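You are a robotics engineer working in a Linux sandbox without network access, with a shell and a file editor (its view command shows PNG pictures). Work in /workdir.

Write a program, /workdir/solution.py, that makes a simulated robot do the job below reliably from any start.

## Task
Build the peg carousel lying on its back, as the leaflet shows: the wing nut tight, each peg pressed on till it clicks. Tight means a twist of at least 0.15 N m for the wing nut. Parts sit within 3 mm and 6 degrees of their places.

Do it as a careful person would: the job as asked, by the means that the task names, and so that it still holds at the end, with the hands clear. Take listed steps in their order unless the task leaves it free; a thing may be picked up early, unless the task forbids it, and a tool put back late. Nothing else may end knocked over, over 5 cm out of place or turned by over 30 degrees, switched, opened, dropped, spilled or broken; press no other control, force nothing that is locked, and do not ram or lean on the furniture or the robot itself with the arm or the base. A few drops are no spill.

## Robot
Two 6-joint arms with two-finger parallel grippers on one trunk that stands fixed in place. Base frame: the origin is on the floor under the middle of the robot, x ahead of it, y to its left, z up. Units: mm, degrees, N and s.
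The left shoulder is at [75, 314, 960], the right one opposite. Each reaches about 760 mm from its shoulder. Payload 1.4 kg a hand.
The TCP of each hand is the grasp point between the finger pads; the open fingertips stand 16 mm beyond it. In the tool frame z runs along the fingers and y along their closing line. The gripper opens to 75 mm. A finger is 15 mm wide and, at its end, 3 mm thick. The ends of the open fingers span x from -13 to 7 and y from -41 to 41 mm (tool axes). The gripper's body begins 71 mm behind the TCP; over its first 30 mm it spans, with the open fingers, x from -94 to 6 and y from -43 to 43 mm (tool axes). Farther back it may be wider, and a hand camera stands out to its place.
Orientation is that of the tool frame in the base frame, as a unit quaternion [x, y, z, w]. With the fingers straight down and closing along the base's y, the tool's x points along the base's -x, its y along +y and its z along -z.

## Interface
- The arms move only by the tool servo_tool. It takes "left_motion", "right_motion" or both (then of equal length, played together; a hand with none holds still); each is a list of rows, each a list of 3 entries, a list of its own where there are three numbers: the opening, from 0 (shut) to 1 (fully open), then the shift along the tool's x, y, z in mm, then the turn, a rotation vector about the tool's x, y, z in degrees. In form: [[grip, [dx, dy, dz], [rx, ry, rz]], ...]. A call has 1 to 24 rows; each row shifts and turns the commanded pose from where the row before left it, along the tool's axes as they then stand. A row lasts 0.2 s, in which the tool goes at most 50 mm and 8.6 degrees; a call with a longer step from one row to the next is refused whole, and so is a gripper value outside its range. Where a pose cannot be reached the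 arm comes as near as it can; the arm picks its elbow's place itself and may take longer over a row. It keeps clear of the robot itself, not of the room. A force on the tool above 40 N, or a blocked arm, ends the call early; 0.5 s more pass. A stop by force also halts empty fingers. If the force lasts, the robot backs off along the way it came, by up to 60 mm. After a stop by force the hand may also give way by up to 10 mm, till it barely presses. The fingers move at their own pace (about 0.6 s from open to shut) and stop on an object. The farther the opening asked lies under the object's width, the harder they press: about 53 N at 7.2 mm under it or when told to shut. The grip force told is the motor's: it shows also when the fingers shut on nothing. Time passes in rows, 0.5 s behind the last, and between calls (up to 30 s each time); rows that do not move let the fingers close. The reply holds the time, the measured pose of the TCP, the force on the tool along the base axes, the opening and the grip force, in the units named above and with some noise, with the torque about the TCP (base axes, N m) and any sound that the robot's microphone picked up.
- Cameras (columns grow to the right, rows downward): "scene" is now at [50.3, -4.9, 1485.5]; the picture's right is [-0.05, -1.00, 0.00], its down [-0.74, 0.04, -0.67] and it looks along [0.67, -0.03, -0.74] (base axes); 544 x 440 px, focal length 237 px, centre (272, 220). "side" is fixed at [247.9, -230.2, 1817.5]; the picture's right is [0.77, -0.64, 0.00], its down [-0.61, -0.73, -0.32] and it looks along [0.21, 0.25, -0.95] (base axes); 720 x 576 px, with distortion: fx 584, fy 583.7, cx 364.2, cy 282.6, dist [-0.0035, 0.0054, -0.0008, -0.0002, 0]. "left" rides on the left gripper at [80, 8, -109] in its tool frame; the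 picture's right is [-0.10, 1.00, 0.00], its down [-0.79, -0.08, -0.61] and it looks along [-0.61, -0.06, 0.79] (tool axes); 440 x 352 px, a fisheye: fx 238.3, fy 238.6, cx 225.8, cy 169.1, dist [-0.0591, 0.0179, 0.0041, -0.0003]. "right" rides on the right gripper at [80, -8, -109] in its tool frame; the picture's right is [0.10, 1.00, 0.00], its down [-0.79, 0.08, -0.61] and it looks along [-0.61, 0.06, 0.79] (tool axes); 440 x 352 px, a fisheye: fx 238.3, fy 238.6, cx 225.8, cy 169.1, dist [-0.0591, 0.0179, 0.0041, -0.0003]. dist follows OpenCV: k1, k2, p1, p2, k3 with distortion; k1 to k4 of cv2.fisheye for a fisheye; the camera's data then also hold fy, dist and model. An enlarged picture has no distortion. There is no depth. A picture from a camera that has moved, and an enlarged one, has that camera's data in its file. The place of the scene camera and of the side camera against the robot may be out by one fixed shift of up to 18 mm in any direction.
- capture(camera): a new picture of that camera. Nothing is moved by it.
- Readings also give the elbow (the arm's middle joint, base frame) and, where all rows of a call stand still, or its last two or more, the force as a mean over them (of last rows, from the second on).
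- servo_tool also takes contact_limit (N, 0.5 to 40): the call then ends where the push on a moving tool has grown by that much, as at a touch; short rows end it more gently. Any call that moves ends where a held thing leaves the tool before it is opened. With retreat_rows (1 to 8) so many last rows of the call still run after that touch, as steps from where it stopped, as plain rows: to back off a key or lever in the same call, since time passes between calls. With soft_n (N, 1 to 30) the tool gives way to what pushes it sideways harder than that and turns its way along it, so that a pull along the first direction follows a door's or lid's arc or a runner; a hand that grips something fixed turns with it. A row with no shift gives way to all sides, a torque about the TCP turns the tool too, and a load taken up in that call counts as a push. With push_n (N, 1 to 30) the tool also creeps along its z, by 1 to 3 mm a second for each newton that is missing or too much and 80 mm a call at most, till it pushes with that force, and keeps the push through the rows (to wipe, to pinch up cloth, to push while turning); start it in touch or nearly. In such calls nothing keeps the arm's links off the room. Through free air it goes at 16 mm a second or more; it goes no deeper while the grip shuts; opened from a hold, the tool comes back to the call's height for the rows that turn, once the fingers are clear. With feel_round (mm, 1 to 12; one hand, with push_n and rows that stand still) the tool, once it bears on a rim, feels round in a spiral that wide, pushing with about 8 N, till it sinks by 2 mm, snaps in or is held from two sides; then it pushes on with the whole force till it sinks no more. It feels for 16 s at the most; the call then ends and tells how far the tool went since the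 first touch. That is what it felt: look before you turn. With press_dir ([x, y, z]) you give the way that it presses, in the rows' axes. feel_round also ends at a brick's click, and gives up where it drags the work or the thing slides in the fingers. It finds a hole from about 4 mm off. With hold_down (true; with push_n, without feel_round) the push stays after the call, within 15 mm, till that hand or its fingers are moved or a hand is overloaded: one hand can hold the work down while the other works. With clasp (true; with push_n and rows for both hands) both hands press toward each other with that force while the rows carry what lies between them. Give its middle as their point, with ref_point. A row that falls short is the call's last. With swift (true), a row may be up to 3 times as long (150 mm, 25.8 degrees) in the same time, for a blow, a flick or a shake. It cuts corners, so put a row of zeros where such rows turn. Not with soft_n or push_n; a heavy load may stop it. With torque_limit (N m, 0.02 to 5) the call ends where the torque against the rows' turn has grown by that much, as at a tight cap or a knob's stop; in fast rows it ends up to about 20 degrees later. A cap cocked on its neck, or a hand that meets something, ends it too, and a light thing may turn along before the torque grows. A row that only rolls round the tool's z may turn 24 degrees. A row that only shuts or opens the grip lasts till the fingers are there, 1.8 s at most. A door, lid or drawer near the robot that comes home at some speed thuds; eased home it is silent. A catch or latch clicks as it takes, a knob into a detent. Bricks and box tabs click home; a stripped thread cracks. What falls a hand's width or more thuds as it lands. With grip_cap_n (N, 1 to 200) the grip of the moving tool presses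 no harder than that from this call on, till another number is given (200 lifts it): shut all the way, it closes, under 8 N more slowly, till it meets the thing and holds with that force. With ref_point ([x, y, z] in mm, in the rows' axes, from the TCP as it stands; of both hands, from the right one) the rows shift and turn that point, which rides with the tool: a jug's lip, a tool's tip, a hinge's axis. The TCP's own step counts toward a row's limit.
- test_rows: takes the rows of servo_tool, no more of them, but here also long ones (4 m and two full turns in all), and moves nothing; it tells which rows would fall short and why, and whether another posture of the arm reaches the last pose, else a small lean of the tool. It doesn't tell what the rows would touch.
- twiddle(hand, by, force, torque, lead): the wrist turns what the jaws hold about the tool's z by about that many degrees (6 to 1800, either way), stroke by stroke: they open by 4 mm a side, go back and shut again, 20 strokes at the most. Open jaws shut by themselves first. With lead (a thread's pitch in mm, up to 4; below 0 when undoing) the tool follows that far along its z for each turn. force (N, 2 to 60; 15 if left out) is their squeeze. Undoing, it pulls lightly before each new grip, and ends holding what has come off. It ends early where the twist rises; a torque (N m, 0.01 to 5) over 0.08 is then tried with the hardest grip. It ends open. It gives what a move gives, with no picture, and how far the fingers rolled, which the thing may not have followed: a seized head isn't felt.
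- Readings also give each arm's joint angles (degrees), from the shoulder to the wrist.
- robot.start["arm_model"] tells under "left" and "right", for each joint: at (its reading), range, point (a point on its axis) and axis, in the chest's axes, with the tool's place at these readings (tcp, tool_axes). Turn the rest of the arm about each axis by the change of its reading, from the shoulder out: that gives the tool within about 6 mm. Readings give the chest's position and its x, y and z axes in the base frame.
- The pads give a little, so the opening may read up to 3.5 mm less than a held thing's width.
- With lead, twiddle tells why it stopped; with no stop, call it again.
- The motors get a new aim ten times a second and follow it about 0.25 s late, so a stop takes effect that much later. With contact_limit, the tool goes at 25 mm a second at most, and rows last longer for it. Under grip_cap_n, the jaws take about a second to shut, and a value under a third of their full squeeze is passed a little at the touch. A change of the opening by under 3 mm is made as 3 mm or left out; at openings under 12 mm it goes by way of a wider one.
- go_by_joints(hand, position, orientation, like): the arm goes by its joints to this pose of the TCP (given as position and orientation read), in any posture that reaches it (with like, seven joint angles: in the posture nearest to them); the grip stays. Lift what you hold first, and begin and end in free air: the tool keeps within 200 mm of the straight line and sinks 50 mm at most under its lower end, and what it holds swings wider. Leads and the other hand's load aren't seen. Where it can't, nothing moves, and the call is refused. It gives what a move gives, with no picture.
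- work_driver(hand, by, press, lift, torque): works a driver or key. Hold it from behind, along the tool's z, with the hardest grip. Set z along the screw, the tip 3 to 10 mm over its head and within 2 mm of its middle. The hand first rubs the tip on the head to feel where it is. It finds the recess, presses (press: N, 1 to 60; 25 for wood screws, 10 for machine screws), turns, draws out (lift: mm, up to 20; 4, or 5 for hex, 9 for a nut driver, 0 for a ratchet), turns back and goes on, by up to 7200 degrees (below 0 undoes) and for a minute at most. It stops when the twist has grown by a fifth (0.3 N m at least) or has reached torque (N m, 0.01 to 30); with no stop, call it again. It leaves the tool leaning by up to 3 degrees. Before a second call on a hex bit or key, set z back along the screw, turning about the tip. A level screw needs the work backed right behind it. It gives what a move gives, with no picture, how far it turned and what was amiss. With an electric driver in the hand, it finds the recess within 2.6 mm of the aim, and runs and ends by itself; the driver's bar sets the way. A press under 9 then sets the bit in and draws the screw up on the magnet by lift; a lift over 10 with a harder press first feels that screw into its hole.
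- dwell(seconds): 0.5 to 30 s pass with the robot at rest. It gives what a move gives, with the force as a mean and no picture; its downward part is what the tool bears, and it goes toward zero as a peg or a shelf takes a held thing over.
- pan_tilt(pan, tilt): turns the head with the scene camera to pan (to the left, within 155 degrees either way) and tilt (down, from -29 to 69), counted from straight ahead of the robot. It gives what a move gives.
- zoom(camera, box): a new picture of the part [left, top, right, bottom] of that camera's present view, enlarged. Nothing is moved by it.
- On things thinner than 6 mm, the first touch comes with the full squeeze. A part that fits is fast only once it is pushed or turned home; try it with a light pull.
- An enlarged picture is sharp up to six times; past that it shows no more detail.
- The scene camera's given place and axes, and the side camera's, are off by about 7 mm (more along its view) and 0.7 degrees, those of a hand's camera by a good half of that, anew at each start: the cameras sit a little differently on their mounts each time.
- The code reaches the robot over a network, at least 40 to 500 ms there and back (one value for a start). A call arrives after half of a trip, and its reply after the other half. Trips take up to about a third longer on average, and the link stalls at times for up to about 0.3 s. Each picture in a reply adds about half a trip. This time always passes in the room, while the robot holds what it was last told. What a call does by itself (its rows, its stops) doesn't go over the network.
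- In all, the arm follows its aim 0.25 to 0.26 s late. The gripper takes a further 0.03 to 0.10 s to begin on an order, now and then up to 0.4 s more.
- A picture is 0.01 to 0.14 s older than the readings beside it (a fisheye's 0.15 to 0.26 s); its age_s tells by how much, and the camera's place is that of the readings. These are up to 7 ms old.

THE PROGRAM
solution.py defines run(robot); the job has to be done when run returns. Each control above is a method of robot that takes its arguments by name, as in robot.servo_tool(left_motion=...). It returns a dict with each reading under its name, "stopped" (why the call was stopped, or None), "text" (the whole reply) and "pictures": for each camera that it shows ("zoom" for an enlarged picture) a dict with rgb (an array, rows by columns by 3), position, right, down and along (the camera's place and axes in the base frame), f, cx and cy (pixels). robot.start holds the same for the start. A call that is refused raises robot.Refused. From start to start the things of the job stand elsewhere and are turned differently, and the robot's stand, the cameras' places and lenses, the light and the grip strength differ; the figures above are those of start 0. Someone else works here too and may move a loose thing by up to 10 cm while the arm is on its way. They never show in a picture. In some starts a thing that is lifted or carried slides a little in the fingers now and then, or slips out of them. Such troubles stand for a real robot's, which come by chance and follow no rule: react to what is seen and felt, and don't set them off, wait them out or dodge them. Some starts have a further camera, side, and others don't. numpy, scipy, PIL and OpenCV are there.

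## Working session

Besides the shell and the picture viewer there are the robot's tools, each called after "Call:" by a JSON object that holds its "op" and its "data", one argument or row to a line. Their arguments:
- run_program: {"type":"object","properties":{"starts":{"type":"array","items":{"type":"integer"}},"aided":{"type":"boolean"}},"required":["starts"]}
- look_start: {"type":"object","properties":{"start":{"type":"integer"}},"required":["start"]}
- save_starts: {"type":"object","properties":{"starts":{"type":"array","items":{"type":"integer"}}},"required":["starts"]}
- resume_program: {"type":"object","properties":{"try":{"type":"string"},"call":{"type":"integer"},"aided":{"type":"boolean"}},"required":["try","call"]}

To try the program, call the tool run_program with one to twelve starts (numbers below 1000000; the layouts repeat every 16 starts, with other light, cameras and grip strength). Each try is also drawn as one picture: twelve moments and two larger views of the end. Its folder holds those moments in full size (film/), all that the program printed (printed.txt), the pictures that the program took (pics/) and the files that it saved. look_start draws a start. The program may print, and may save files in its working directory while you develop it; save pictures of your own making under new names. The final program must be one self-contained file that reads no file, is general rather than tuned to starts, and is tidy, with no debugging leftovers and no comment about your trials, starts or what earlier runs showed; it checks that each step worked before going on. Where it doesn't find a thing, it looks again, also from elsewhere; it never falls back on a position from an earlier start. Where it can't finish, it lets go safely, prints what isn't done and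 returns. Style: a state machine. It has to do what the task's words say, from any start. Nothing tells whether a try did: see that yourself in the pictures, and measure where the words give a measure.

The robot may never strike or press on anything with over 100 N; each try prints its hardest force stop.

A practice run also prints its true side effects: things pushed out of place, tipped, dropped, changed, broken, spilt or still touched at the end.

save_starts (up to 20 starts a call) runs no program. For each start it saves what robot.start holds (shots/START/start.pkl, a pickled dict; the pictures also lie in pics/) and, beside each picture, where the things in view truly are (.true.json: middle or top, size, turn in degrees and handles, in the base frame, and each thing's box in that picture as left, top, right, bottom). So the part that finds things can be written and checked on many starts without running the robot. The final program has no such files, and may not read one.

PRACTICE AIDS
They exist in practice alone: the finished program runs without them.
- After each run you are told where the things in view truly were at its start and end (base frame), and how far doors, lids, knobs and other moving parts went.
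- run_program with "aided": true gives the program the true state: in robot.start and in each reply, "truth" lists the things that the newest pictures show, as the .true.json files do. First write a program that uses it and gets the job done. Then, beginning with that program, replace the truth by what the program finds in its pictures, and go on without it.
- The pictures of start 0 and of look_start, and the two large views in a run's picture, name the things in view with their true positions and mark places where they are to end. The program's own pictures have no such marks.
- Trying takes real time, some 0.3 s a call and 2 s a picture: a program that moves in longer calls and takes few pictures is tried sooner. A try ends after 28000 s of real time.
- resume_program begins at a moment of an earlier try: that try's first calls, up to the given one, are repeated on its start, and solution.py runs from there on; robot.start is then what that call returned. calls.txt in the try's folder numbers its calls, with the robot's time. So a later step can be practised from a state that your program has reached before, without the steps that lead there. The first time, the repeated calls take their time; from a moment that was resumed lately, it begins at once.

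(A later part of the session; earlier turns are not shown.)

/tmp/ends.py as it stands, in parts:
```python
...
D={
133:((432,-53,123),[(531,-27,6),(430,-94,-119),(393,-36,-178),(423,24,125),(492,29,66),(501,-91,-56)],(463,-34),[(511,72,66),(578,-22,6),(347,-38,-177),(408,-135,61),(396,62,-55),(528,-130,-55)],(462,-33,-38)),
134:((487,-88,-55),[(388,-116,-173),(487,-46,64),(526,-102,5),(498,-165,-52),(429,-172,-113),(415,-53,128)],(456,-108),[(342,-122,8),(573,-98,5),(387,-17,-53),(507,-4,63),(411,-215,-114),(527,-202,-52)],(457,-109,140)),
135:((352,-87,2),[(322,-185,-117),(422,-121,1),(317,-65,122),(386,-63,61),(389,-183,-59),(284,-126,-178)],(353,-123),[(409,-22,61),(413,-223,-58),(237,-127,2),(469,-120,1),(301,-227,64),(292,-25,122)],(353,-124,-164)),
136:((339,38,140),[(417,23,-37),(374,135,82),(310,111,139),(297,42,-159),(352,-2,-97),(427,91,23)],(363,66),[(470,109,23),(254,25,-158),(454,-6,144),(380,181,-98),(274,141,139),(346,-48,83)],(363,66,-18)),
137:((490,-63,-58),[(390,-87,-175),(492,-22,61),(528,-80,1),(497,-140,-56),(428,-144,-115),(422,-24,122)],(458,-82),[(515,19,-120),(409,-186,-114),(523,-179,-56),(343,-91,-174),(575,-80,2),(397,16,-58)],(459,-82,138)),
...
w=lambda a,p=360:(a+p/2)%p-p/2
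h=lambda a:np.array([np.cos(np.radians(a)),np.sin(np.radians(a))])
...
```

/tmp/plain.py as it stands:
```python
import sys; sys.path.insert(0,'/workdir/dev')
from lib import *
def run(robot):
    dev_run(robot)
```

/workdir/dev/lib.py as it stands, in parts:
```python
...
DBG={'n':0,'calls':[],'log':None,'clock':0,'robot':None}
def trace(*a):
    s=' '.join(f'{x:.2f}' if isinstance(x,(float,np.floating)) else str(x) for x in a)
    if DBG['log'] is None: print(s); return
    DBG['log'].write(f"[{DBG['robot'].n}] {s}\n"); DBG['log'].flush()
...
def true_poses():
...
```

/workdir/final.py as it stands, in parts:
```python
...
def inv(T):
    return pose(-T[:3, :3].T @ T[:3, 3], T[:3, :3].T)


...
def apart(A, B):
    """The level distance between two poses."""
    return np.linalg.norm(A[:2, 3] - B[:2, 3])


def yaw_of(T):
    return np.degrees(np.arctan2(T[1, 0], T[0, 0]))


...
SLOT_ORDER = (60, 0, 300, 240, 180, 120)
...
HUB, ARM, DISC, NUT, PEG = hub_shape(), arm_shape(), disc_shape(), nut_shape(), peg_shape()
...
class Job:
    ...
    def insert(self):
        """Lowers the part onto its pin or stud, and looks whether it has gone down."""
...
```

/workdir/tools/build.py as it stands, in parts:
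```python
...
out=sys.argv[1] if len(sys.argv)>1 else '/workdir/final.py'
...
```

```bash
cd /workdir && cat dev/lib.py | head -220; cat tools/calls.py
```

```text
import glob as _g
import pickle,json,time,os,sys,traceback
from PIL import Image
for _f in sorted(_g.glob('/workdir/src/[a-y]_*.py')): exec(compile(open(_f).read(),_f,'exec'))
np.set_printoptions(precision=1,suppress=True,linewidth=200,legacy='1.25')
def load(f):
    p=json.load(open(f[:-4]+'.json')); p['rgb']=np.array(Image.open(f).convert('RGB')); return View(p)
def draw(v,items,scale=1.5,others=()):
    im=cv2.resize(v.rgb,None,fx=scale,fy=scale,interpolation=cv2.INTER_CUBIC).clip(0,255).astype(np.uint8)
    for sh,T in items:
        e=Edges(v,sh,T,[o for o in list(items)+list(others) if o[1] is not T],most=300)
        if not len(e.point): continue
        px,t,a=e.locate(v,T); tg,_,s=e.search(v,T,3)
        ok=(np.linalg.norm(tg-px,axis=1)<1.3)&(s>0.1)
        for p,o in zip(px,ok):
            cv2.circle(im,tuple((((p+0.5)*scale-0.5)*16).astype(int)),10,(0,0,255) if o else (255,0,0),-1,cv2.LINE_AA,4)
    return im
def save(ims,f,cols=2):
    h=max(i.shape[0] for i in ims);w=max(i.shape[1] for i in ims)
    M=np.zeros((h*((len(ims)+cols-1)//cols),w*cols,3),np.uint8)
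    for k,i in enumerate(ims): M[k//cols*h:k//cols*h+i.shape[0],k%cols*w:k%cols*w+i.shape[1]]=i
    Image.fromarray(M).save(f)
DBG={'n':0,'calls':[],'log':None,'clock':0,'robot':None}
def trace(*a):
    s=' '.join(f'{x:.2f}' if isinstance(x,(float,np.floating)) else str(x) for x in a)
    if DBG['log'] is None: print(s); return
    DBG['log'].write(f"[{DBG['robot'].n}] {s}\n"); DBG['log'].flush()
def unload(L): return [(s2,T@T2) for s,T in L for s2,T2 in getattr(s,'things',[(s,np.eye(4))])]
def show(v,items,tag='',others=(),index=False):
    if DBG['log'] is None: return
    n=DBG['robot'].n
    pickle.dump(dict(pic=DBG['robot'].pics,camera=v.camera,screens=[T for s,T in v.screens],tag=tag,items=[(NAMES[id(getattr(s,'bare',s))],T) for s,T in items],others=[(NAMES[id(s)],T) for s,T in unload(others)+[x for i in items for x in unload([i])[1:]]],
        f=v.f,centre=v.centre,rgb=cv2.imencode('.png',v.rgb.astype(np.uint8))[1]),open(next(f for k in range(99) for f in [f'dbg_{n:04d}_{k}.pkl'] if not os.path.exists(f)),'wb'))
SHAPES=dict(hub=HUB,arm=ARM,disc=DISC,nut=NUT,peg=PEG); NAMES={id(v):k for k,v in SHAPES.items()}
def unshow(f):
    d=pickle.load(open(f,'rb')); C=d['camera']
    v=View(dict(rgb=cv2.imdecode(d['rgb'],1),f=d['f'],cx=d['centre'][0]+0.5,cy=d['centre'][1]+0.5,position=C[:3,3],right=C[:3,0],down=C[:3,1],along=C[:3,2]))
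    v.screens=list(zip([PALM,FINGERS[-1],FINGERS[1]],d['screens']))
    return v,[(SHAPES[n],T) for n,T in d['items']],[(SHAPES[n],T) for n,T in d['others']],d['tag']
def log_call(h):
    r=h.reply
    DBG['calls'].append((DBG['robot'].n,h.side,h.joints,h.nominal.inverse(h.aim),np.array(r.get(h.side+'_mean force',h.force)),np.array(r[h.side+'_torque']),h.width,h.chain.zero))
    extra={k:v for k,v in r.items() if not k.startswith(('left','right','chest','head','clock','text','pictures','truth','stops so','stopped'))}
    known=('left','right','chest','head','clock','stops so')
    lines=[l for l in r['text'].split('\n') if not l.startswith(known)]
    if lines or extra: trace('   !!',lines,extra)
class Spy:
    def __init__(s,robot):
        s.r=robot; s.n=0; s.pics=0; s.Refused=robot.Refused; s.start=dict(robot.start)
        if 'arm_model' not in s.start or 'left' not in s.start.get('pictures',{}):
            s.start['arm_model']=pickle.load(open('/workdir/shots/0/start.pkl','rb'))['arm_model']
            s.start['pictures']={c:robot.capture(camera=c)['pictures'][c] for c in ('left','right','scene')}; s.n=3
    def __getattr__(s,k):
        def f(**kw):
            s.n+=1; r=getattr(s.r,k)(**kw)
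            if r.get('truth'): DBG['truth']=r['truth']
            return r
        return f
def debug_run(robot,fn):
    DBG['robot']=Spy(robot); DBG['log']=open('log.txt','w'); t=time.time()
    try: fn(DBG['robot'])
    finally:
        pickle.dump(DBG['calls'],open('calls.pkl','wb')); print('real %.0f s, cpu %.0f s'%(time.time()-t,time.process_time()))

KINDS={k:v for k,v in globals().items() if isinstance(v,(Kind,Shape))}
class _P(pickle.Pickler):
    def persistent_id(s,o):
        if isinstance(o,Spy): return 'robot'
        for k,v in KINDS.items():
            if o is v: return k
        if isinstance(o,dict) and 'rgb' in o and 'dist' in o: return ('lens',{k:v for k,v in o.items() if k!='rgb'},o['rgb'].shape)
        if isinstance(o,dict) and 'pictures' in o: return ('reply',)
class _U(pickle.Unpickler):
    def persistent_load(s,k):
        if k=='robot': return DBG['robot']
        if isinstance(k,tuple): return dict(k[1],rgb=np.zeros(k[2],np.uint8)) if k[0]=='lens' else {}
        return KINDS[k]
def checkpoint(job,state):
    if DBG['log'] is None: return
    _P(open(f"ck_{DBG['robot'].n:04d}.pkl",'wb')).dump((job,state.__name__))
    pickle.dump(DBG['calls'],open('calls.pkl','wb'))
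    stop=DBG.get('stop')
    if stop and stop(job,state.__name__): raise SystemExit
def dev_run(robot,resume=None,stop=None,state=None,fix=None):
    DBG['stop']=stop; DBG['log']=open('log.txt','w'); t=time.time()
    if resume:
        DBG['robot']=spy=Spy.__new__(Spy); spy.r=robot; spy.pics=0; spy.Refused=robot.Refused; spy.start=robot.start; spy.n=resume[1]
        job,name=_U(open(_g.glob(f'/workdir/runs/{resume[0]}*/ck_{resume[1]:04d}.pkl')[0],'rb')).load()
    else:
        DBG['robot']=Spy(robot); job=Job(DBG['robot']); name='survey'
    try:
        if fix: fix(job)
        DBG['state']=getattr(job,state or name); job.run()
    except SystemExit: pass
    except Exception: traceback.print_exc(limit=-3)
    finally:
        pickle.dump(DBG['calls'],open('calls.pkl','wb')); print('real %.0f s, cpu %.0f s'%(time.time()-t,time.process_time()))

def true_poses():
    T=DBG.get('truth') or []
    if isinstance(T,dict): T=T.get('things',[t for v in T.values() if isinstance(v,dict) for t in v.get('things',[])])
    out=[]
    for t in T:
        c=np.array(t['centre']); n=t['name']
        if n=='carousel hub': out.append((HUB,flat(*(c-37*heading(t['yaw']+90))[:2],740,t['yaw']+60),t))
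        elif n=='carousel arm': out.append((ARM,flat(*c,t['yaw'])@pose((-48.75,0,-14)),t))
        elif n in('locking disc','wing nut','swivel peg'):
            sh={'locking disc':DISC,'wing nut':NUT,'swivel peg':PEG}[n]; out.append((sh,flat(*c,t['yaw'])@pose(-sh.middle),t))
    return out
def true_offset(job):
    P=true_poses(); st=job.step; me=job.hand.tool@job.held
    held=[p for p in P if p[0] is st.kind.shape]
    if not held: return ''
    h=min(held,key=lambda p:np.linalg.norm((p[1]-me)[:3,3])-2*min(p[1][2,3]-745,10))
    if st.carrier: seats=[T@pose((96,0,ARM_TOP)) for s,T,t in P if s is ARM]
    else: seats=[T@st.seat for s,T,t in P if s is HUB]
    if not seats: return ''
    seat=min(seats,key=lambda T:apart(T,h[1]))
    return f"TRUE {job.seat[:3,:3].T@(h[1]-seat)[:3,3]} tilt {h[2]['tilt']}"
import pickle,sys,glob,numpy as np
np.set_printoptions(precision=2,suppress=True,linewidth=200,sign=' ',floatmode='fixed')
C=pickle.load(open(glob.glob(f'/workdir/runs/{sys.argv[1]}*/calls.pkl')[0],'rb')); lo,hi=int(sys.argv[2]),int(sys.argv[3]); prev={}
for n,side,j,a,F,M,w,z in C:
    if lo<=n<=hi and side in prev: print(n,side[0],'ask',a-prev[side],'off',j-a,'F',F.round(1).tolist())
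    prev[side]=j
```

```bash
cd /workdir && ls runs/045_start121/pics | head -5; ls runs/045_start121/pics | grep -c true; ls runs/046_start136/pics | tail -5; cat >> /tmp/ends.py <<'E'
print()
from scipy.optimize import least_squares
rows=[]
for s,(hub,arms,disc,pegs,nut) in D.items():
    arms=np.array(arms,float); pegs=np.array(pegs,float)
    k=np.round(w(arms[:,2]-hub[2])/60)*60
    pg=np.array([pegs[np.argmin(np.linalg.norm(pegs[:,:2]-a[:2],axis=1))] for a in arms])
    def res(x):
        c,y,sw,ey=x[:2],x[2],x[3:9],x[9:21].reshape(6,2); r=[]
        r+=list((c+37*h(y+90)-hub[:2])/.29)+[(y-hub[2])/.29]+list((c-nut[:2])/.4)
        for i in range(6):
            eye=c+21*h(y+k[i])+ey[i]; a=y+k[i]+sw[i]
            r+=list((eye+48.75*h(a)-arms[i,:2])/.29)+[w(a-arms[i,2])/.29]+list((eye+96*h(a)-pg[i,:2])/.45)+list(ey[i]/.3)
        return np.array(r)
    x=least_squares(res,np.r_[nut[:2],hub[2],np.zeros(18)].astype(float)); X=x.x
    mid=[np.linalg.norm(X[9+2*i:11+2*i]+48.75*(h(X[2]+k[i]+X[3+i])-h(X[2]+k[i]))) for i in range(6)]
    tip=[np.linalg.norm(X[9+2*i:11+2*i]+96*(h(X[2]+k[i]+X[3+i])-h(X[2]+k[i]))) for i in range(6)]
    o=np.argsort(k%360)
    print(s,'chi %.1f'%(np.sqrt(2*x.cost/(len(x.fun)-21))),'swing',X[3:9][o].round(1),'middle',np.round(mid,1)[o],'stud max %.1f'%max(tip))
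E
python /tmp/ends.py | tail -13
```

```text
000_left.json
000_left.png
000_right.json
000_right.png
000_scene.json
0
985_zoom.png
986_zoom.json
986_zoom.png
989_zoom.json
989_zoom.png

133 chi 1.3 swing [ 2.2 -0.9 -1.8  1.1  3.   2.9] middle [2.  0.8 1.5 0.9 2.7 2.3] stud max 5.1
134 chi 1.2 swing [ 2.9  0.4 -0.7  3.1  2.2  2.2] middle [2.1 0.7 0.5 2.6 1.7 1.9] stud max 5.2
135 chi 1.3 swing [-0.7 -1.  -0.2 -0.2  1.2 -1.1] middle [0.6 0.9 0.6 0.4 1.3 1.1] stud max 2.2
136 chi 1.4 swing [-0.3  1.3  2.9  3.   3.   2.2] middle [0.4 0.9 2.2 2.4 2.2 1.6] stud max 4.9
137 chi 1.3 swing [ 2.1 -0.8 -1.   0.2  3.   3. ] middle [1.9 0.6 1.1 0.6 2.6 2.4] stud max 5.1
138 chi 1.4 swing [3.  1.2 2.8 2.9 3.  3.1] middle [2.6 1.4 2.2 2.5 2.8 2.7] stud max 5.3
139 chi 1.4 swing [ 3.  -1.   0.1  3.   3.   3.1] middle [2.5 0.8 0.7 2.5 2.6 2.7] stud max 5.3
140 chi 1.5 swing [ 2.8 -0.9 -1.7  2.2  2.3  2.3] middle [2.  0.9 1.6 1.9 1.9 1.9] stud max 4.2
141 chi 1.4 swing [3.1 2.6 3.1 3.3 3.3 2.5] middle [2.4 2.2 2.4 2.7 2.7 2.1] stud max 5.4
142 chi 1.4 swing [ 2.8 -1.9 -2.1  2.2  3.1  3.1] middle [2.3 1.8 2.  1.8 2.7 2.6] stud max 5.2
143 chi 1.5 swing [ 1.9 -1.2 -1.3  2.5  2.7  2.8] middle [1.7 1.  1.3 2.  2.4 2.5] stud max 4.8
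144 chi 1.3 swing [2.7 0.8 0.9 3.  2.9 2.9] middle [2.2 0.8 0.7 2.7 2.4 2.5] stud max 5.2
```

```bash
cd /workdir && cp final.py final_046.py && python - <<'E'
import sys; sys.path.insert(0,'tools')
s=open('dev/lib.py').read()
s=s.replace("""    pickle.dump(DBG['calls'],open('calls.pkl','wb'))
    stop=DBG.get('stop')""","""    pickle.dump(DBG['calls'],open('calls.pkl','wb'))
    swings()
    stop=DBG.get('stop')""")
s+='''

def swings():
    P=true_poses(); hubs=[T for s,T,t in P if s is HUB]
    if not hubs: return
    H=hubs[0]; out={}
    for s,T,t in P:
        if s is ARM and apart(T,H)<26 and T[2,3]<743:
            y=yaw_of(inv(H)@T); k=int(round(y/60))*60; out[k%360]=y-k
    line='SWING hub %.0f %.0f %.0f | '%(H[0,3],H[1,3],yaw_of(H))+' '.join('%3.0f'%out[k] if k in out else '  .' for k in SLOT_ORDER)+' | nut '+' '.join('%.0f z%.0f'%(yaw_of(inv(H)@T),T[2,3]) for s,T,t in P if s is NUT and apart(T,H)<6)
    if line!=DBG.get('swing'): trace(line)
    DBG['swing']=line
'''
open('dev/lib.py','w').write(s)
E
cp /tmp/plain.py solution.py; cat src/h_plan.py; cat src/i_table.py
```

```text
# ---------------------------------------------------------------------------------------------
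# The leaflet's steps, and the choice of grasps
# ---------------------------------------------------------------------------------------------
def block_corners(low, high):
    return np.array(list(itertools.product(*zip(low, high))), float)


class Kind:
    """How one kind of part is handled.

    `pinch` is the point of the part that goes between the pads, `depth` how far beyond the TCP it
    lies then. `entry` is the part's height over its seat when it first touches the pin or stud;
    `lookout` higher, it does not hide that seat from the hand's camera."""

    def __init__(self, name, shape, side, pinch, depth, yaws, width, opening, period,
                 entry=0.0, tolerance=0.0, rest=0.0, lookout=25.0, play=(4, 1, 4, 1, 4, 1), focus=None,
                 sways=(0,), rolls=(0,), pitches=(0, 8, 12, 16, 19, 22, 25, 28, 34), easy_pitch=90):
        self.name, self.shape, self.side, self.width, self.opening = name, shape, side, width, opening
        self.period, self.entry, self.tolerance, self.rest, self.play = period, entry, tolerance, rest, play
        self.lookout, self.sways = lookout, sways
        self.focus = block_corners(*focus) if focus else shape.around(pose(), 5)
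        self.grasps = [[pose(pinch, tool_turn(yaw, pitch, r)) @ pose((0, 0, -depth)) for r in (roll, 0)]
                       + [0.1 * pitch + 1.5 * max(0, pitch - easy_pitch) + 0.3 * abs(roll)]
                       for yaw in yaws for pitch in pitches for roll in rolls]

    def variants(self, T):
        """The poses that are as good as this one."""
        return [T @ flat(0, 0, 0, yaw) for yaw in range(0, 360, self.period)]


ALL_ROUND = range(0, 360, 15)
HUBS = Kind("hub", HUB, "left", (0, 0, 32), 6.0, ALL_ROUND, 7.8, 36, 360, pitches=(0, 10, 20, 30, 38, 46))
ARMS = Kind("arm", ARM, "left", (33, 0, 11), 10.0, [0], 13.8, 29, 360, PIN_TOP - ARM_UNDERSIDE, 0.9,
            focus=((-10, -10, 0), (60, 10, 20)), sways=(-4, 0, 4), rolls=(0, -6, 6, -12, 12, -18, 18))
DISCS = Kind("disc", DISC, "right", (0, 0, 5), 11.5, ALL_ROUND, 54.5, 75, 30, CENTRE_STUD_TOP - ARM_TOP, 1.8,
             lookout=70.0, play=(4, 4, 4, 3, 3, 1), pitches=(0, 8, 14, 18, 21, 24, 27, 30))
NUTS = Kind("wing nut", NUT, "right", (0, 0, 16), 9.0, (90, 270), 42.0, 68, 30,
            CENTRE_STUD_TOP - ARM_TOP - DISC_TOP, 1.0, 7.0, play=(1, 4, 4, 4, 2, 6), sways=range(0, 180, 15),
            pitches=(10, 14, 18, 20, 22, 24, 27, 30))
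WINGS = Kind("wing nut", NUT, "right", (0, 0, 16), 9.0, (90, 270), 42.0, 75, 180, pitches=(15, 10, 20, 5, 25, 0, 32))
PEGS = Kind("peg", PEG, "right", (0, 0, 52), 4.0, (0, 180), 12.2, 44, 180, ARM_STUD_TOP - ARM_TOP, 1.1, 7.0,
            lookout=40.0, focus=((-14, -12, -8), (14, 12, 62)), sways=range(0, 180, 20), rolls=(0, -6, 6, -12, 12),
            easy_pitch=16)
# Grasps that will not do for mounting a part, but serve to move it out of an awkward place.
SPARE = {ARMS: Kind("arm", ARM, "left", (48, 0, 11), 10.0, (0, 180), 13.8, 29, 360, sways=ARMS.sways,
                    rolls=(0, -9, 9, -18, 18), pitches=(0, 15, 30)),
         NUTS: Kind("wing nut", NUT, "right", (0, 0, 8), 11.0, (0, 180, -15, 15, 165, 195), 18.0, 32, 180,
                    sways=NUTS.sways, rolls=(0, -9, 9), pitches=(0, -10, 10, -20, 20, 30))}


class Step:
    """One part's place in the carousel, in the hub's frame, and the step whose part carries it."""

    def __init__(self, kind, seat, carrier=None):
        self.kind, self.seat, self.place, self.carrier = kind, seat, seat, carrier
        self.done, self.tries = False, 0


def leaflet_steps():
    arms = [Step(ARMS, flat(0, 0, 0, slot) @ pose((PIN_RADIUS, 0, 0))) for slot in SLOT_ORDER]
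    middle = [Step(DISCS, pose((0, 0, ARM_TOP))), Step(NUTS, pose((0, 0, ARM_TOP + DISC_TOP)))]
    return arms + middle + [Step(PEGS, arm.seat @ pose((ARM_STUD, 0, ARM_TOP)), arm) for arm in arms]


def block(low, high):
    return Solid(block_corners(low, high), HIDDEN, spacing=16)


HAND_BODY = [block((-94, -58, -105), (8, 58, -59)), block((-82, -38, -200), (-6, 38, -105)),
             block((66, -24, -136), (104, 24, -98)), block((-6, -16, -132), (70, 16, -112))]
BARE_FINGERS = {side: finger_shape(side, HIDDEN) for side in (-1, 1)}
HAND_POINTS = np.vstack([solid.edges[:, 0] for solid in HAND_BODY] + [OPEN_FINGERS.outline])
RIM_POINTS = np.array([about(2, side) @ (TRAY_HALF - 2, along, TRAY_RIM)
                       for side in range(0, 360, 90) for along in range(-126, 127, 6)])
TRUNK_FRONT, TRUNK_TOP, NARROW_PLAY = 165.0, 863.0, 9.0
PEG_PRESS, SCREW_PRESS = 26.0, 24.0
LEAST_ROOM, RUN_UP, SHOVE, FINGER_TIP = 135.0, 22.0, 32.0, 16.0


def trunk_gap(T):
    """How far the hand stays from the robot's trunk. The robot follows no aim that lies inside it."""
    points = apply(T, HAND_POINTS)
    return np.maximum(points[:, 0] - TRUNK_FRONT, points[:, 2] - TRUNK_TOP).min()


def obstacles(things):
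    return np.vstack([np.zeros((0, 3))] + [apply(T, shape.outline) for shape, T in things])


def pegs_among(things):
    return [thing for thing in things if thing[0] is PEG]


def clearance(T, opening, points):
    """About how far the hand at this pose stays from the points and, but for its fingers, the trays."""
    local = apply(inv(T), points)
    local = local[np.linalg.norm(local - (0, 0, -70), axis=1) < 180]
    gaps = [apply(T, solid.corners)[:, 2].min() - TABLE_Z - 13 for solid in HAND_BODY]
    for solids, y in [(HAND_BODY, 0)] + [(BARE_FINGERS[side], side * opening / 2) for side in (-1, 1)]:
        gaps += [((local - (0, y, 0)) @ solid.planes[:, :3].T + solid.planes[:, 3]).max(1).min(initial=99)
                 for solid in solids]
    return min(gaps)


def strain(hand, T, opening=0.0, points=None):
    """0 for an easy pose, more for one near the arm's limits or near other things, inf for no pose."""
    margin = hand.chain.margin(T)
    if margin < 6:
        return np.inf
    gap = min(trunk_gap(T) - 8, 20 if points is None else clearance(T, opening, points))
    stretch = max(0, 30 - hand.chain.inverse(T)[2])
    return np.inf if gap < 2 else 0.3 * max(0, 22 - margin) + 0.4 * stretch + 0.6 * max(0, 10 - gap)


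def seat_strain(hand, kind, T, points=None):
    """The strain at a seat. A peg needs reach to spare, and room for the aim of its press."""
    cost = strain(hand, T, kind.width + 12, points)
    if kind is PEGS and np.isfinite(cost):
        cost += 0.4 * max(0, 35 - hand.chain.inverse(T)[2])
        cost += 0.8 * max(0, 14 - trunk_gap(hand.pressing(T, (0, 0, 50), PEG_PRESS)))
    return cost


def easiest_grasp(hand, kind, part, opening, points, seats, seat_points, failed):
    best = (np.inf, None, None)
    for grasp, square, cost in sorted(kind.grasps, key=lambda option: option[2]):
        cost += 4 * sum(np.abs(rotvec(inv(grasp) @ other)).max() < 7 for other in failed)
        if cost < best[0] and np.isfinite(strain(hand, part @ grasp)):
            cost += strain(hand, part @ grasp, opening, points)
            if cost < best[0]:
                cost += min(seat_strain(hand, kind, seat @ square, seat_points) for seat in seats)
                best = min(best, (cost, grasp, inv(square)), key=lambda option: option[0])
    return best


def choose_grasp(hand, table, kind, part, seats, failed=()):
    """The easiest way to take a part and put it in one of the seats: cost, grasp, pose in the hand, opening.

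    Where room is short the fingers open less, and at worst they slip in past what lies low."""
    things = table.strewn(part) + table.built()
    seat_points = obstacles(table.strewn(part) + pegs_among(table.built()))
    points = np.vstack([obstacles(things)] + [apply(tray, RIM_POINTS) for tray in table.trays])
    for extra, opening, near in ((0, kind.opening, points), (10, kind.width + NARROW_PLAY, points),
                                 (30, kind.width + NARROW_PLAY, obstacles(pegs_among(things)))):
        cost, grasp, held = easiest_grasp(hand, kind, part.T, opening, near, seats, seat_points, failed)
        if grasp is not None:
            break
    return cost + extra, grasp, held, opening


def easy_places(hand, table, kind, seats):
    """Free places on the trays from which a part is easily brought to one of the seats."""
    others = KDTree(obstacles(table.strewn() + table.built())[:, :2])
    places = [tray @ flat(x, y, TRAY_Z - TABLE_Z, yaw) @ pose(-kind.shape.middle * (1, 1, 0))
              for tray in table.trays if tray[1, 3] * hand.chain.base[1] > 0
              for x, y in itertools.product(range(-90, 91, 45), repeat=2) for yaw in range(0, 360, 30)]
    return [T for T in places if tray_gap(table.trays, apply(T, kind.shape.box)).max() < -15
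            and others.query(apply(T, kind.shape.outline)[:, :2])[0].min() > 20
            and choose_grasp(hand, table, kind, Part(kind, T), seats)[0] < 9 + seat_cost(hand, kind, seats[0])]


def seat_cost(hand, kind, seat, held=None):
    """How hard it is for a hand to bring a part to this seat, with any grasp or the one it has."""
    if held is not None:
        return min(seat_strain(hand, kind, variant @ inv(held)) for variant in kind.variants(seat))
    best = np.inf
    for grasp, square, cost in kind.grasps:
        if cost < best and np.array_equal(grasp, square):
            best = min(best, cost + seat_strain(hand, kind, seat @ square))
    return best


def hub_way(start, site, turn, count):
    return [flat(*(start[:3, 3] + share * (site - start[:3, 3])), yaw_of(start) + share * turn)
            for share in np.linspace(0, 1, count)]


def overhang(hub, arms, edge):
    """How far the feet of these arms come too near to the table's edge."""
    return max([0.0] + [edge + 8 - apply(hub @ arm.seat, (ARM_STUD, 0, 0))[0] for arm in arms])


def outer_end(hub, step):
    """Where the part of a step ends on the side away from the hub's middle."""
    return apply(hub @ step.seat, (ARM_LENGTH * (step.kind is ARMS), 0, 0))


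def step_cost(hand, table, hub, step, held=None):
    """How hard a step is with the hub at this pose.

    An arm must not come down on a tray, a peg needs the table under its arm's foot, and places
    where a step has failed are better left."""
    if step.carrier and overhang(hub, [step.carrier], table.edge):
        return np.inf
    end = outer_end(hub, step)
    cost = 1.2 * max(0, 9 - tray_gap(table.trays, end)) * (step.kind is ARMS)
    cost += 4 * sum(np.linalg.norm(end - place) < 30 for place in table.awkward)
    return cost + seat_cost(hand, step.kind, hub @ step.seat, held)


def choose_shift(worker, movers, table, site):
    """Which hand takes the hub, how, and by how much it turns it so that the next seats are in reach.

    It is taken by its stud, or by the nut once that is on, and then only turned the way that tightens."""
    steps = table.pending(table.pending()[0].kind)
    kind, handle = table.handle()
    arms = [step for step in table.steps if step.kind is ARMS]
    mounted = [step for step in arms if step.done]
    points = obstacles(table.strewn() + pegs_among(table.built()))
    options = []
    for turn in range(-180, 181, 5) if kind is HUBS else range(-180 * table.tight, 1, 5):
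        way = hub_way(table.hub, site, turn, 12)
        costs = [step_cost(worker, table, way[-1], step) for step in steps[:4 if steps[0] in arms else 6]]
        cost = np.minimum(costs, 12).sum() + 10 * (min(costs if steps[0].carrier else costs[:1]) > 5) + abs(turn) / 200
        if mounted and kind is HUBS:
            swept = max(overhang(hub, mounted, table.edge) for hub in way[2:])
            cost += abs(turn) / 100 + overhang(way[-1], arms, table.edge) + swept
        options.append((cost, turn))
    best = (np.inf, None, None, None)
    for cost, turn in sorted(options):
        way = hub_way(table.hub, site, turn, 5 if mounted else 2)
        for hand, (grasp, _, extra) in itertools.product(movers, kind.grasps):
            total = cost + extra + (hand is not worker)
            for hub, near in [(hub, None) for hub in way] + [(way[0], points)]:
                if total < best[0]:
                    total += strain(hand, hub @ handle @ grasp, kind.opening, near) / 2
            best = min(best, (total, hand, grasp, turn), key=lambda option: option[0])
    if best[1] is None:
        raise Trouble("the hub is out of reach")
    return best[1:]


def choose_stroke(hands, place):
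    """The hand and grasp that can turn the nut by half a turn, and the nut's yaw at the end of such a stroke."""
    def margin(hand, T):
        return min(hand.chain.margin(T), trunk_gap(hand.pressing(T, (0, 0, 25), SCREW_PRESS)) - 16)

    best = (3.0, None, None, None)
    for hand, (rank, (grasp, _, _)) in itertools.product(hands, enumerate(WINGS.grasps[:len(WINGS.grasps) // 2])):
        margins = [margin(hand, flat(*place, yaw) @ grasp) for yaw in range(0, 360, 10)]
        worst = ndimage.minimum_filter1d(margins, 21, mode="wrap")
        merit = min(worst.max(), 14) - 0.5 * rank + 2 * (hand.side == WINGS.side)
        if worst.max() > 4:
            best = max(best, (merit, hand, grasp, 10 * worst.argmax() - 90), key=lambda option: option[0])
    return best[1:]


def tray_gap(trays, places):
    """How far places lie outside the nearest tray; below zero on a tray."""
    gaps = [np.full(np.shape(places)[:-1], 999.0)]
    for tray in trays:
        out = np.abs(apply(inv(tray), places)[..., :2]) - TRAY_HALF + TRAY_CORNER
        gaps.append(np.linalg.norm(np.maximum(out, 0), axis=-1) + np.minimum(out.max(-1), 0) - TRAY_CORNER)
    return np.min(gaps, axis=0)


def site_costs(hands, table, places):
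    """How ill places suit the hub: it needs room for the whole carousel, near to the arms that work on it."""
    room = tray_gap(table.trays, places)
    for shape, T in table.strewn():
        if table.floor_at(T[:3, 3]) == TABLE_Z:
            room = np.minimum(room, np.linalg.norm(places[:, None, :2] - apply(T, shape.box)[:, :2], axis=2).min(1) - 5)
    reach = np.max([np.linalg.norm((places - hand.chain.base)[:, :2], axis=1) for hand in hands], axis=0)
    inset = places[:, 0] - table.edge
    return (reach / 10 + np.maximum(0, reach - 440) ** 2 / 50 + 1.0 * np.maximum(0, 350 - places[:, 0])
            + 1.5 * np.maximum(0, 138 - inset) + 20 * np.maximum(0, 112 - inset)
            + 0.6 * np.maximum(0, 168 - room) + 8 * np.maximum(0, 145 - room))


def choose_shove(hand, table):
    """Where the shut fingers begin to push the left tray outward, and by how much they move."""
    tray = max(table.trays, key=lambda T: T[1, 3])
    outward = heading(90 + wrap(yaw_of(tray), 90))
    tips = tray[:3, 3] - outward * (TRAY_HALF + RUN_UP) + 5 * UP
    way, points = outward * (RUN_UP + SHOVE), obstacles(table.strewn() + table.built())
    poses = [backed_off(pose(tips, tool_turn(yaw, pitch)), FINGER_TIP)
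             for yaw in ALL_ROUND for pitch in (0, 10, 20, 30)]
    costs = [strain(hand, T, 0, points) + strain(hand, shifted(T, way)) + angle_between(-UP, T[:3, 2]) / 10
             for T in poses]
    return poses[np.argmin(costs)] if np.isfinite(min(costs)) else None, way


def choose_site(hands, table):
    """The best place for the hub, and how much worse its present place is."""
    places = np.array([(x, y, TABLE_Z) for x in range(300, 600, 3) for y in range(-261, 262, 3)] + [table.hub[:3, 3]])
    costs = site_costs(hands, table, places)
    return places[costs.argmin()], costs[-1] - costs.min()
# ---------------------------------------------------------------------------------------------
# What is known of the things on the table
# ---------------------------------------------------------------------------------------------
MOST_HEAD_ERROR = 36.0


class Part:
    def __init__(self, kind, T):
        self.kind, self.T = kind, T


class Table:
    def __init__(self, robot):
        self.robot = robot
        self.steps = leaflet_steps()
        self.hub, self.loose, self.trays, self.edge = None, [], [], None
        self.head_error, self.head_errors = np.zeros(3), []
        self.nut = next(step for step in self.steps if step.kind is NUTS)
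        self.tight, self.unseen, self.awkward, self.lens = False, [], [], None

    def pending(self, kind=None):
        return [step for step in self.steps if not step.done and kind in (None, step.kind)]

    def riders(self, but=None):
        return [(step.kind.shape, step.place) for step in self.steps if step.done and step is not but]

    def carousel(self):
        return Loaded(HUB, self.riders())

    def built(self, but=None):
        return [(HUB, self.hub)] + [(shape, self.hub @ T) for shape, T in self.riders(but)]

    def strewn(self, but=None):
        return [(part.kind.shape, part.T) for part in self.loose if part is not but]

    def handle(self):
        """What the hub is held by to move it, and where on the hub that is."""
        return (WINGS, self.nut.place) if self.nut.done else (HUBS, pose())

    def floor_at(self, place):
        return TRAY_Z if tray_gap(self.trays, place) < 0 else TABLE_Z

    def picture(self, xs, ys):
        """An enlarged picture of a part of the table, from the head."""
        corners = np.array(list(itertools.product(xs, ys, (TABLE_Z, TABLE_Z + 60)))) - self.head_error
        box = zoom_box(self.lens, apply(inv(View(self.lens).camera), corners))
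        view = View(self.robot.zoom(camera="scene", box=box)["pictures"]["zoom"])
        view.camera = shifted(view.camera, self.head_error)
        return view

    def survey(self, in_hand, close_views=()):
        """Finds the things in the head's pictures and any others. Tells whether the next step has what it needs."""
        self.robot.pan_tilt(pan=0, tilt=58)
        self.lens = self.robot.capture(camera="scene")["pictures"]["scene"]
        whole = self.picture((120, 720), (-540, 540))
        rise = (whole.camera[2, 3] - TABLE_Z) * (1 / find_trays(whole)[1] - 1) * UP
        self.head_error, whole.camera = self.head_error + rise, shifted(whole.camera, rise)
        self.trays, self.edge = find_trays(whole)[0], find_table_edge(whole)
        middle, left, right = (self.picture((230, 690), ys) for ys in ((-210, 210), (90, 500), (-500, -90)))
        hubs = (spot_hub(view, self.carousel()) for view in (middle, left, right, *close_views))
        self.hub, self.loose = next((hub for hub in hubs if hub is not None), None), []
        if self.hub is None:
            return False
        self.check_seats(in_hand)
        for kind in (PEGS, DISCS, NUTS, ARMS):
            views = ([left, middle, right] if kind is ARMS else [right, middle, left]) + list(close_views)
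            wanted = len(self.pending(kind)) - (kind is in_hand)
            unseen = [step for step in self.unseen if step.kind is kind]
            found = spot(views, kind.shape, wanted + len(unseen), self.floor_at, self.built() + self.strewn())
            self.loose += [Part(kind, upright(T, self.floor_at(apply(T, kind.shape.middle)))) for T in found]
            for step in unseen[:max(0, len(found) - wanted)]:
                step.done = False
        self.tight &= self.nut.done
        for view in (middle, left, right):  # dbg
            show(view, self.built() + self.strewn(), "survey", index=True)  # dbg
        for view in close_views:  # dbg
            show(view, self.built() + self.strewn(), "close", index=True)  # dbg
        return all(step.kind in [in_hand] + [part.kind for part in self.loose] for step in self.pending()[:1])

    def check_seats(self, in_hand):
        """Notes mounted parts that are not to be seen, and a part that has fallen into its seat."""
        view = self.picture(*(self.hub[:2, 3, None] + (-140, 140)))
        hub = fit_shape(view, self.carousel(), self.hub, (4, 4, 5, 1, 1, 2), reaches=(10,) + NARROW).T

        def seated(step):
            others = [(Loaded(HUB, self.riders(step)), hub)]
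            starts = [hub @ step.place @ flat(0, 0, 0, yaw) for yaw in step.kind.sways]
            return max(fit_shape(view, step.kind.shape, T, (2, 2, 1.5, 0.5, 0.5, 3), others, NARROW).merit()
                       for T in starts)

        self.unseen = [step for step in self.steps if step.done and seated(step) < 0.45]
        trace("seated", [(int(step.done), round(seated(step), 2)) for step in self.steps])  # dbg
        show(view, [(self.carousel(), hub)], "seats")  # dbg
        for step in self.pending()[:1]:
            step.done = step.kind not in (PEGS, in_hand) and seated(step) > 0.65

    def correct(self, by):
        """Takes in how far from the head's sighting a hand has found a thing, and shifts the rest to match."""
        if np.linalg.norm((self.head_error + by)[:2]) < MOST_HEAD_ERROR:
            self.head_errors.append(self.head_error + by)
            change = (np.median(self.head_errors[-3:], axis=0) - self.head_error) * (1, 1, 0)
            self.head_error, self.edge = self.head_error + change, self.edge + change[0]
            self.trays = [shifted(tray, change) for tray in self.trays]
            for part in self.loose:
                part.T = shifted(part.T, change)
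```

Call:
{"op": "run_program", "data": {
  "starts": [133,138],
  "aided": true
}}

```text
start 133: the program ran to its end; ended at 1634 s after 872 calls; force stops 0; side effects: none; picture: runs/047_start133/film.png
truly, at the start (base frame, mm): carousel hub middle [524.0, -21.0, 761.0], turned -149.0 degrees; carousel arm middle [417.0, 246.0, 758.0], turned -87.0 degrees; carousel arm middle [460.0, 248.0, 758.0], turned -87.0 degrees; carousel arm middle [503.0, 250.0, 758.0], turned -87.0 degrees; carousel arm middle [546.0, 252.0, 758.0], turned -87.0 degrees; carousel arm middle [589.0, 255.0, 758.0], turned -87.0 degrees; carousel arm middle [632.0, 257.0, 758.0], turned -87.0 degrees; locking disc middle [620.0, -278.0, 749.0], turned -97.0 degrees; swivel peg middle [465.0, -232.0, 781.0], turned -97.0 degrees; swivel peg middle [455.0, -307.0, 781.0], turned -97.0 degrees; swivel peg middle [446.0, -381.0, 781.0], turned -97.0 degrees; swivel peg middle [534.0, -241.0, 781.0], turned -97.0 degrees; swivel peg middle [525.0, -316.0, 781.0], turned -97.0 degrees; swivel peg middle [515.0, -390.0, 781.0], turned -97.0 degrees; wing nut middle [607.0, -382.0, 755.0], turned -97.0 degrees; peg tray middle [540.0, -318.0, 746.0], turned -97.0 degrees
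truly, at the end (base frame, mm): carousel hub middle [457.0, 7.0, 761.0], turned 2.0 degrees; carousel arm middle [425.0, -90.0, 754.0], turned -120.0 degrees; carousel arm middle [420.0, 29.0, 754.0], turned 124.0 degrees; carousel arm middle [490.0, 32.0, 754.0], turned 64.0 degrees; carousel arm middle [527.0, -27.0, 754.0], turned 2.0 degrees; carousel arm middle [493.0, -89.0, 754.0], turned -61.0 degrees; carousel arm middle [389.0, -32.0, 754.0], turned -178.0 degrees; locking disc middle [458.0, -29.0, 763.0], turned 41.0 degrees; swivel peg middle [394.0, 67.0, 795.0], turned 124.0 degrees; swivel peg middle [510.0, 74.0, 795.0], turned 65.0 degrees; swivel peg middle [402.0, -131.0, 795.0], turned -120.0 degrees; swivel peg middle [342.0, -33.0, 795.0], turned 2.0 degrees; swivel peg middle [574.0, -25.0, 795.0], turned -178.0 degrees; swivel peg middle [516.0, -130.0, 795.0], turned -60.0 degrees; wing nut middle [458.0, -29.0, 779.0], turned -6.0 degrees; peg tray middle [538.0, -318.0, 746.0], turned -97.0 degrees
The carousel is built.
real 1125 s, cpu 83 s

start 138: the program ran to its end; ended at 1454 s after 865 calls; force stops 0; side effects: none; picture: runs/047_start138/film.png
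truly, at the start (base frame, mm): carousel hub middle [497.0, 2.0, 761.0], turned -159.0 degrees; carousel arm middle [314.0, 346.0, 758.0], turned -92.0 degrees; carousel arm middle [357.0, 345.0, 758.0], turned -92.0 degrees; carousel arm middle [400.0, 343.0, 758.0], turned -92.0 degrees; carousel arm middle [443.0, 341.0, 758.0], turned -92.0 degrees; carousel arm middle [486.0, 340.0, 758.0], turned -92.0 degrees; carousel arm middle [529.0, 338.0, 758.0], turned -92.0 degrees; locking disc middle [507.0, -220.0, 749.0], turned -93.0 degrees; swivel peg middle [349.0, -186.0, 781.0], turned -93.0 degrees; swivel peg middle [345.0, -261.0, 781.0], turned -93.0 degrees; swivel peg middle [341.0, -336.0, 781.0], turned -93.0 degrees; swivel peg middle [419.0, -190.0, 781.0], turned -93.0 degrees; swivel peg middle [415.0, -265.0, 781.0], turned -93.0 degrees; swivel peg middle [410.0, -340.0, 781.0], turned -93.0 degrees; wing nut middle [501.0, -325.0, 755.0], turned -93.0 degrees; arm tray middle [422.0, 342.0, 746.0], turned -92.0 degrees
truly, at the end (base frame, mm): carousel hub middle [321.0, 24.0, 761.0], turned 109.0 degrees; carousel arm middle [423.0, 24.0, 754.0], turned -11.0 degrees; carousel arm middle [400.0, 89.0, 754.0], turned 50.0 degrees; carousel arm middle [287.0, 48.0, 754.0], turned 172.0 degrees; carousel arm middle [311.0, -17.0, 754.0], turned -129.0 degrees; carousel arm middle [331.0, 101.0, 754.0], turned 112.0 degrees; carousel arm middle [378.0, -29.0, 754.0], turned -71.0 degrees; locking disc middle [356.0, 36.0, 763.0], turned 120.0 degrees; swivel peg middle [282.0, -54.0, 795.0], turned 52.0 degrees; swivel peg middle [430.0, 125.0, 795.0], turned -129.0 degrees; swivel peg middle [313.0, 145.0, 795.0], turned 111.0 degrees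; swivel peg middle [241.0, 54.0, 795.0], turned 172.0 degrees; swivel peg middle [393.0, -73.0, 795.0], turned -71.0 degrees; swivel peg middle [469.0, 15.0, 795.0], turned 169.0 degrees; wing nut middle [355.0, 36.0, 779.0], turned 103.0 degrees; arm tray middle [422.0, 342.0, 746.0], turned -92.0 degrees
The carousel is built.
real 1034 s, cpu 95 s
```

```bash
cd /workdir && cp final_046.py solution.py; for s in 133 138; do echo == $s; grep -a -E "SWING|STATE (shift_hub|release|screw|press|reach_nut|inspect)|shift (left|right)" runs/047_start$s/log.txt | cut -c1-110 | awk '/STATE/{printf "%s ", $3; next}{print}' | head -150; done
```

```text
== 133
[11] SWING hub 505 11 -89 |   .   .   .   .   .   . | nut 
shift_hub [16] shift left [510.5   9.6] -87.92 to [462. -33.] -12.92 grasp [  0. -20.   0.]
[32] SWING hub 458 -30 -15 |   .   .   .   .   .   . | nut 
release [71] SWING hub 456 -27 -14 |  -1   .   .   .   .   . | nut 
release [106] SWING hub 456 -26 -14 |  -2   0   .   .   .   . | nut 
release [140] SWING hub 456 -26 -14 |  -2  -1  -0   .   .   . | nut 
release [174] SWING hub 455 -26 -15 |  -2  -0   2   1   .   . | nut 
shift_hub [178] shift left [459.4 -27.8] -15.23 to [456. -33.] -115.23 grasp [  0. -10.   0.]
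[194] SWING hub 455 -29 -115 |   4   4   3   3   .   . | nut 
release [225] SWING hub 452 -28 -113 |   1   2   2   0  -1   . | nut 
[259] SWING hub 451 -28 -112 |   1   2  -0  -1  -3   . | nut 
release [268] SWING hub 450 -26 -111 |  -0   1   0  -3  -3  -2 | nut 
release [304] SWING hub 450 -27 -111 |  -0   1   0  -3  -3  -1 | nut 
[321] SWING hub 450 -27 -111 |  -0   1   0  -3  -3  -1 | nut -31 z807
[333] SWING hub 450 -27 -111 |  -0   1   0  -3  -3  -1 | nut -31 z789
release [337] SWING hub 449 -27 -111 |  -0   2   0  -3  -3  -1 | nut -31 z776
[341] SWING hub 449 -27 -111 |  -0   2   0  -3  -3  -1 | nut -31 z775
reach_nut screw screw [361] SWING hub 448 -27 -111 |  -0   2   0  -3  -3  -1 | nut 152 z775
screw [378] SWING hub 448 -28 -111 |   1   2  -1  -3  -3  -1 | nut -27 z774
screw [396] SWING hub 448 -27 -111 |  -0   2   0  -3  -3  -1 | nut 153 z774
screw [413] SWING hub 448 -27 -111 |  -0   2   0  -3  -3  -2 | nut -27 z773
screw [430] SWING hub 448 -27 -111 |  -0   2   0  -3  -3  -1 | nut 153 z772
screw [449] SWING hub 448 -27 -111 |  -0   2   0  -2  -3  -2 | nut -28 z772
screw [466] SWING hub 449 -26 -112 |   1   3   2  -1  -1  -1 | nut 153 z771
screw [486] SWING hub 447 -27 -111 |   1   2   0  -3  -3  -2 | nut -28 z770
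screw [503] SWING hub 446 -27 -111 |   1   3   0  -3  -3  -2 | nut 153 z770
screw [523] SWING hub 446 -28 -111 |   2   2   0  -3  -3  -1 | nut -27 z769
screw [540] SWING hub 446 -28 -111 |   2   2   0  -3  -3  -1 | nut 153 z769
screw [557] SWING hub 445 -28 -111 |   2   2   0  -3  -3  -1 | nut -27 z768
[571] SWING hub 444 -30 -159 |   2   3  -0  -2  -2   0 | nut -68 z768
press [619] SWING hub 443 -31 -159 |   2   2  -0  -3  -2  -1 | nut -68 z768
release press [663] SWING hub 444 -32 -160 |   2   3  -0  -2  -1   0 | nut -68 z768
release [696] SWING hub 444 -32 -160 |   3   3   1  -2  -1   0 | nut -67 z768
press [701] SWING hub 443 -31 -160 |   2   3  -0  -3  -2   0 | nut -68 z768
release press release [746] SWING hub 443 -31 -160 |   2   3  -0  -3  -2  -1 | nut -68 z768
shift_hub [754] shift left [448. -33.] -159.93 to [459. -30.] 60.07 grasp [ 7.9 -7.9 89.8]
[779] SWING hub 458 -29 61 |   3   3   1  -2  -1   0 | nut -67 z768
press [816] SWING hub 458 -29 62 |   2   2   0  -3  -2  -1 | nut -68 z768
release press [856] SWING hub 458 -30 62 |   2   2   0  -3  -2   0 | nut -68 z768
release inspect == 138
[12] SWING hub 484 37 -99 |   .   .   .   .   .   . | nut 
shift_hub [17] shift left [487.7  35.1] -100.49 to [369.  36.] -30.49 grasp [0. 0. 0.]
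[33] SWING hub 365 40 -29 |   .   .   .   .   .   . | nut 
release [60] SWING hub 363 42 -28 |   0   .   .   .   .   . | nut 
[77] SWING hub 362 42 -28 |  -1   .   .   .   .   . | nut 
release [91] SWING hub 361 42 -28 |  -1  -0   .   .   .   . | nut 
release [119] SWING hub 361 42 -29 |   0   1   0   .   .   . | nut 
release [154] SWING hub 359 45 -31 |   0   2   3   2   .   . | nut 
shift_hub [158] shift left [362.   35.7] -32.34 to [369.  33.] -112.34 grasp [0. 0. 0.]
[173] SWING hub 363 40 -111 |   3   3   3   3   .   . | nut 
release [205] SWING hub 361 40 -109 |   1   2   1  -0  -2   . | nut 
release [236] SWING hub 358 41 -108 |  -0   2   1  -2  -3  -2 | nut 
release [277] SWING hub 357 39 -108 |   2   3  -0  -3  -3  -1 | nut 
[296] SWING hub 357 39 -108 |   2   3  -0  -3  -3  -1 | nut -30 z805
[309] SWING hub 357 39 -108 |   2   3  -0  -3  -3  -1 | nut -30 z791
release [316] SWING hub 356 40 -108 |   2   3  -0  -3  -3  -2 | nut -30 z776
[320] SWING hub 357 40 -108 |   2   3  -0  -3  -3  -2 | nut -30 z775
reach_nut screw screw [343] SWING hub 358 40 -109 |   2   3   1  -2  -2  -1 | nut 160 z775
screw [360] SWING hub 358 40 -109 |   3   3   1  -2  -2  -1 | nut -20 z774
screw [377] SWING hub 357 39 -109 |   3   3   1  -2  -2   0 | nut 159 z774
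screw [394] SWING hub 357 39 -109 |   3   3   1  -2  -2   0 | nut -20 z773
screw [411] SWING hub 358 40 -109 |   2   3   2  -1  -1   0 | nut 159 z772
screw [428] SWING hub 357 39 -109 |   2   3   1  -1  -1   0 | nut -20 z772
screw [446] SWING hub 357 40 -109 |   2   3   1  -1  -1   0 | nut 160 z771
screw [462] SWING hub 357 39 -109 |   3   3   1  -1  -1   0 | nut -20 z770
screw [480] SWING hub 357 39 -109 |   3   3   1  -2  -1   0 | nut 160 z770
screw [500] SWING hub 357 39 -109 |   2   3   1  -1  -1   0 | nut -21 z769
screw [518] SWING hub 357 40 -109 |   2   2   1  -1  -1  -1 | nut 160 z769
screw [535] SWING hub 358 40 -110 |   3   3   2  -0   0   0 | nut -19 z768
[548] SWING hub 357 38 -121 |   2   3   2   0   0   0 | nut -67 z768
press [598] SWING hub 356 38 -122 |   3   3   3   1   0   0 | nut -66 z768
release [602] SWING hub 356 38 -122 |   2   3   3   1   0   0 | nut -66 z768
press [639] SWING hub 356 38 -122 |   3   3   3   1   0   0 | nut -66 z768
release [677] SWING hub 356 39 -123 |   2   3   3   1   0   0 | nut -66 z768
press [682] SWING hub 355 40 -123 |   2   3   3   1   0   0 | nut -66 z768
release shift_hub [689] shift right [361.4  40.7] -121.79 to [363.  36.] 168.21 grasp [ 0.  0. 90.]
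[703] SWING hub 356 37 169 |   2   3   3   1   0   0 | nut -66 z768
press [742] SWING hub 356 36 169 |   2   3   2   1   0   0 | nut -67 z768
release [746] SWING hub 356 37 169 |   2   3   2   1   0   0 | nut -67 z768
press [811] SWING hub 356 36 169 |   3   3   3   1   0   0 | nut -66 z768
release press [849] SWING hub 356 36 169 |   2   3   3   1   0   0 | nut -66 z768
release inspect 
```

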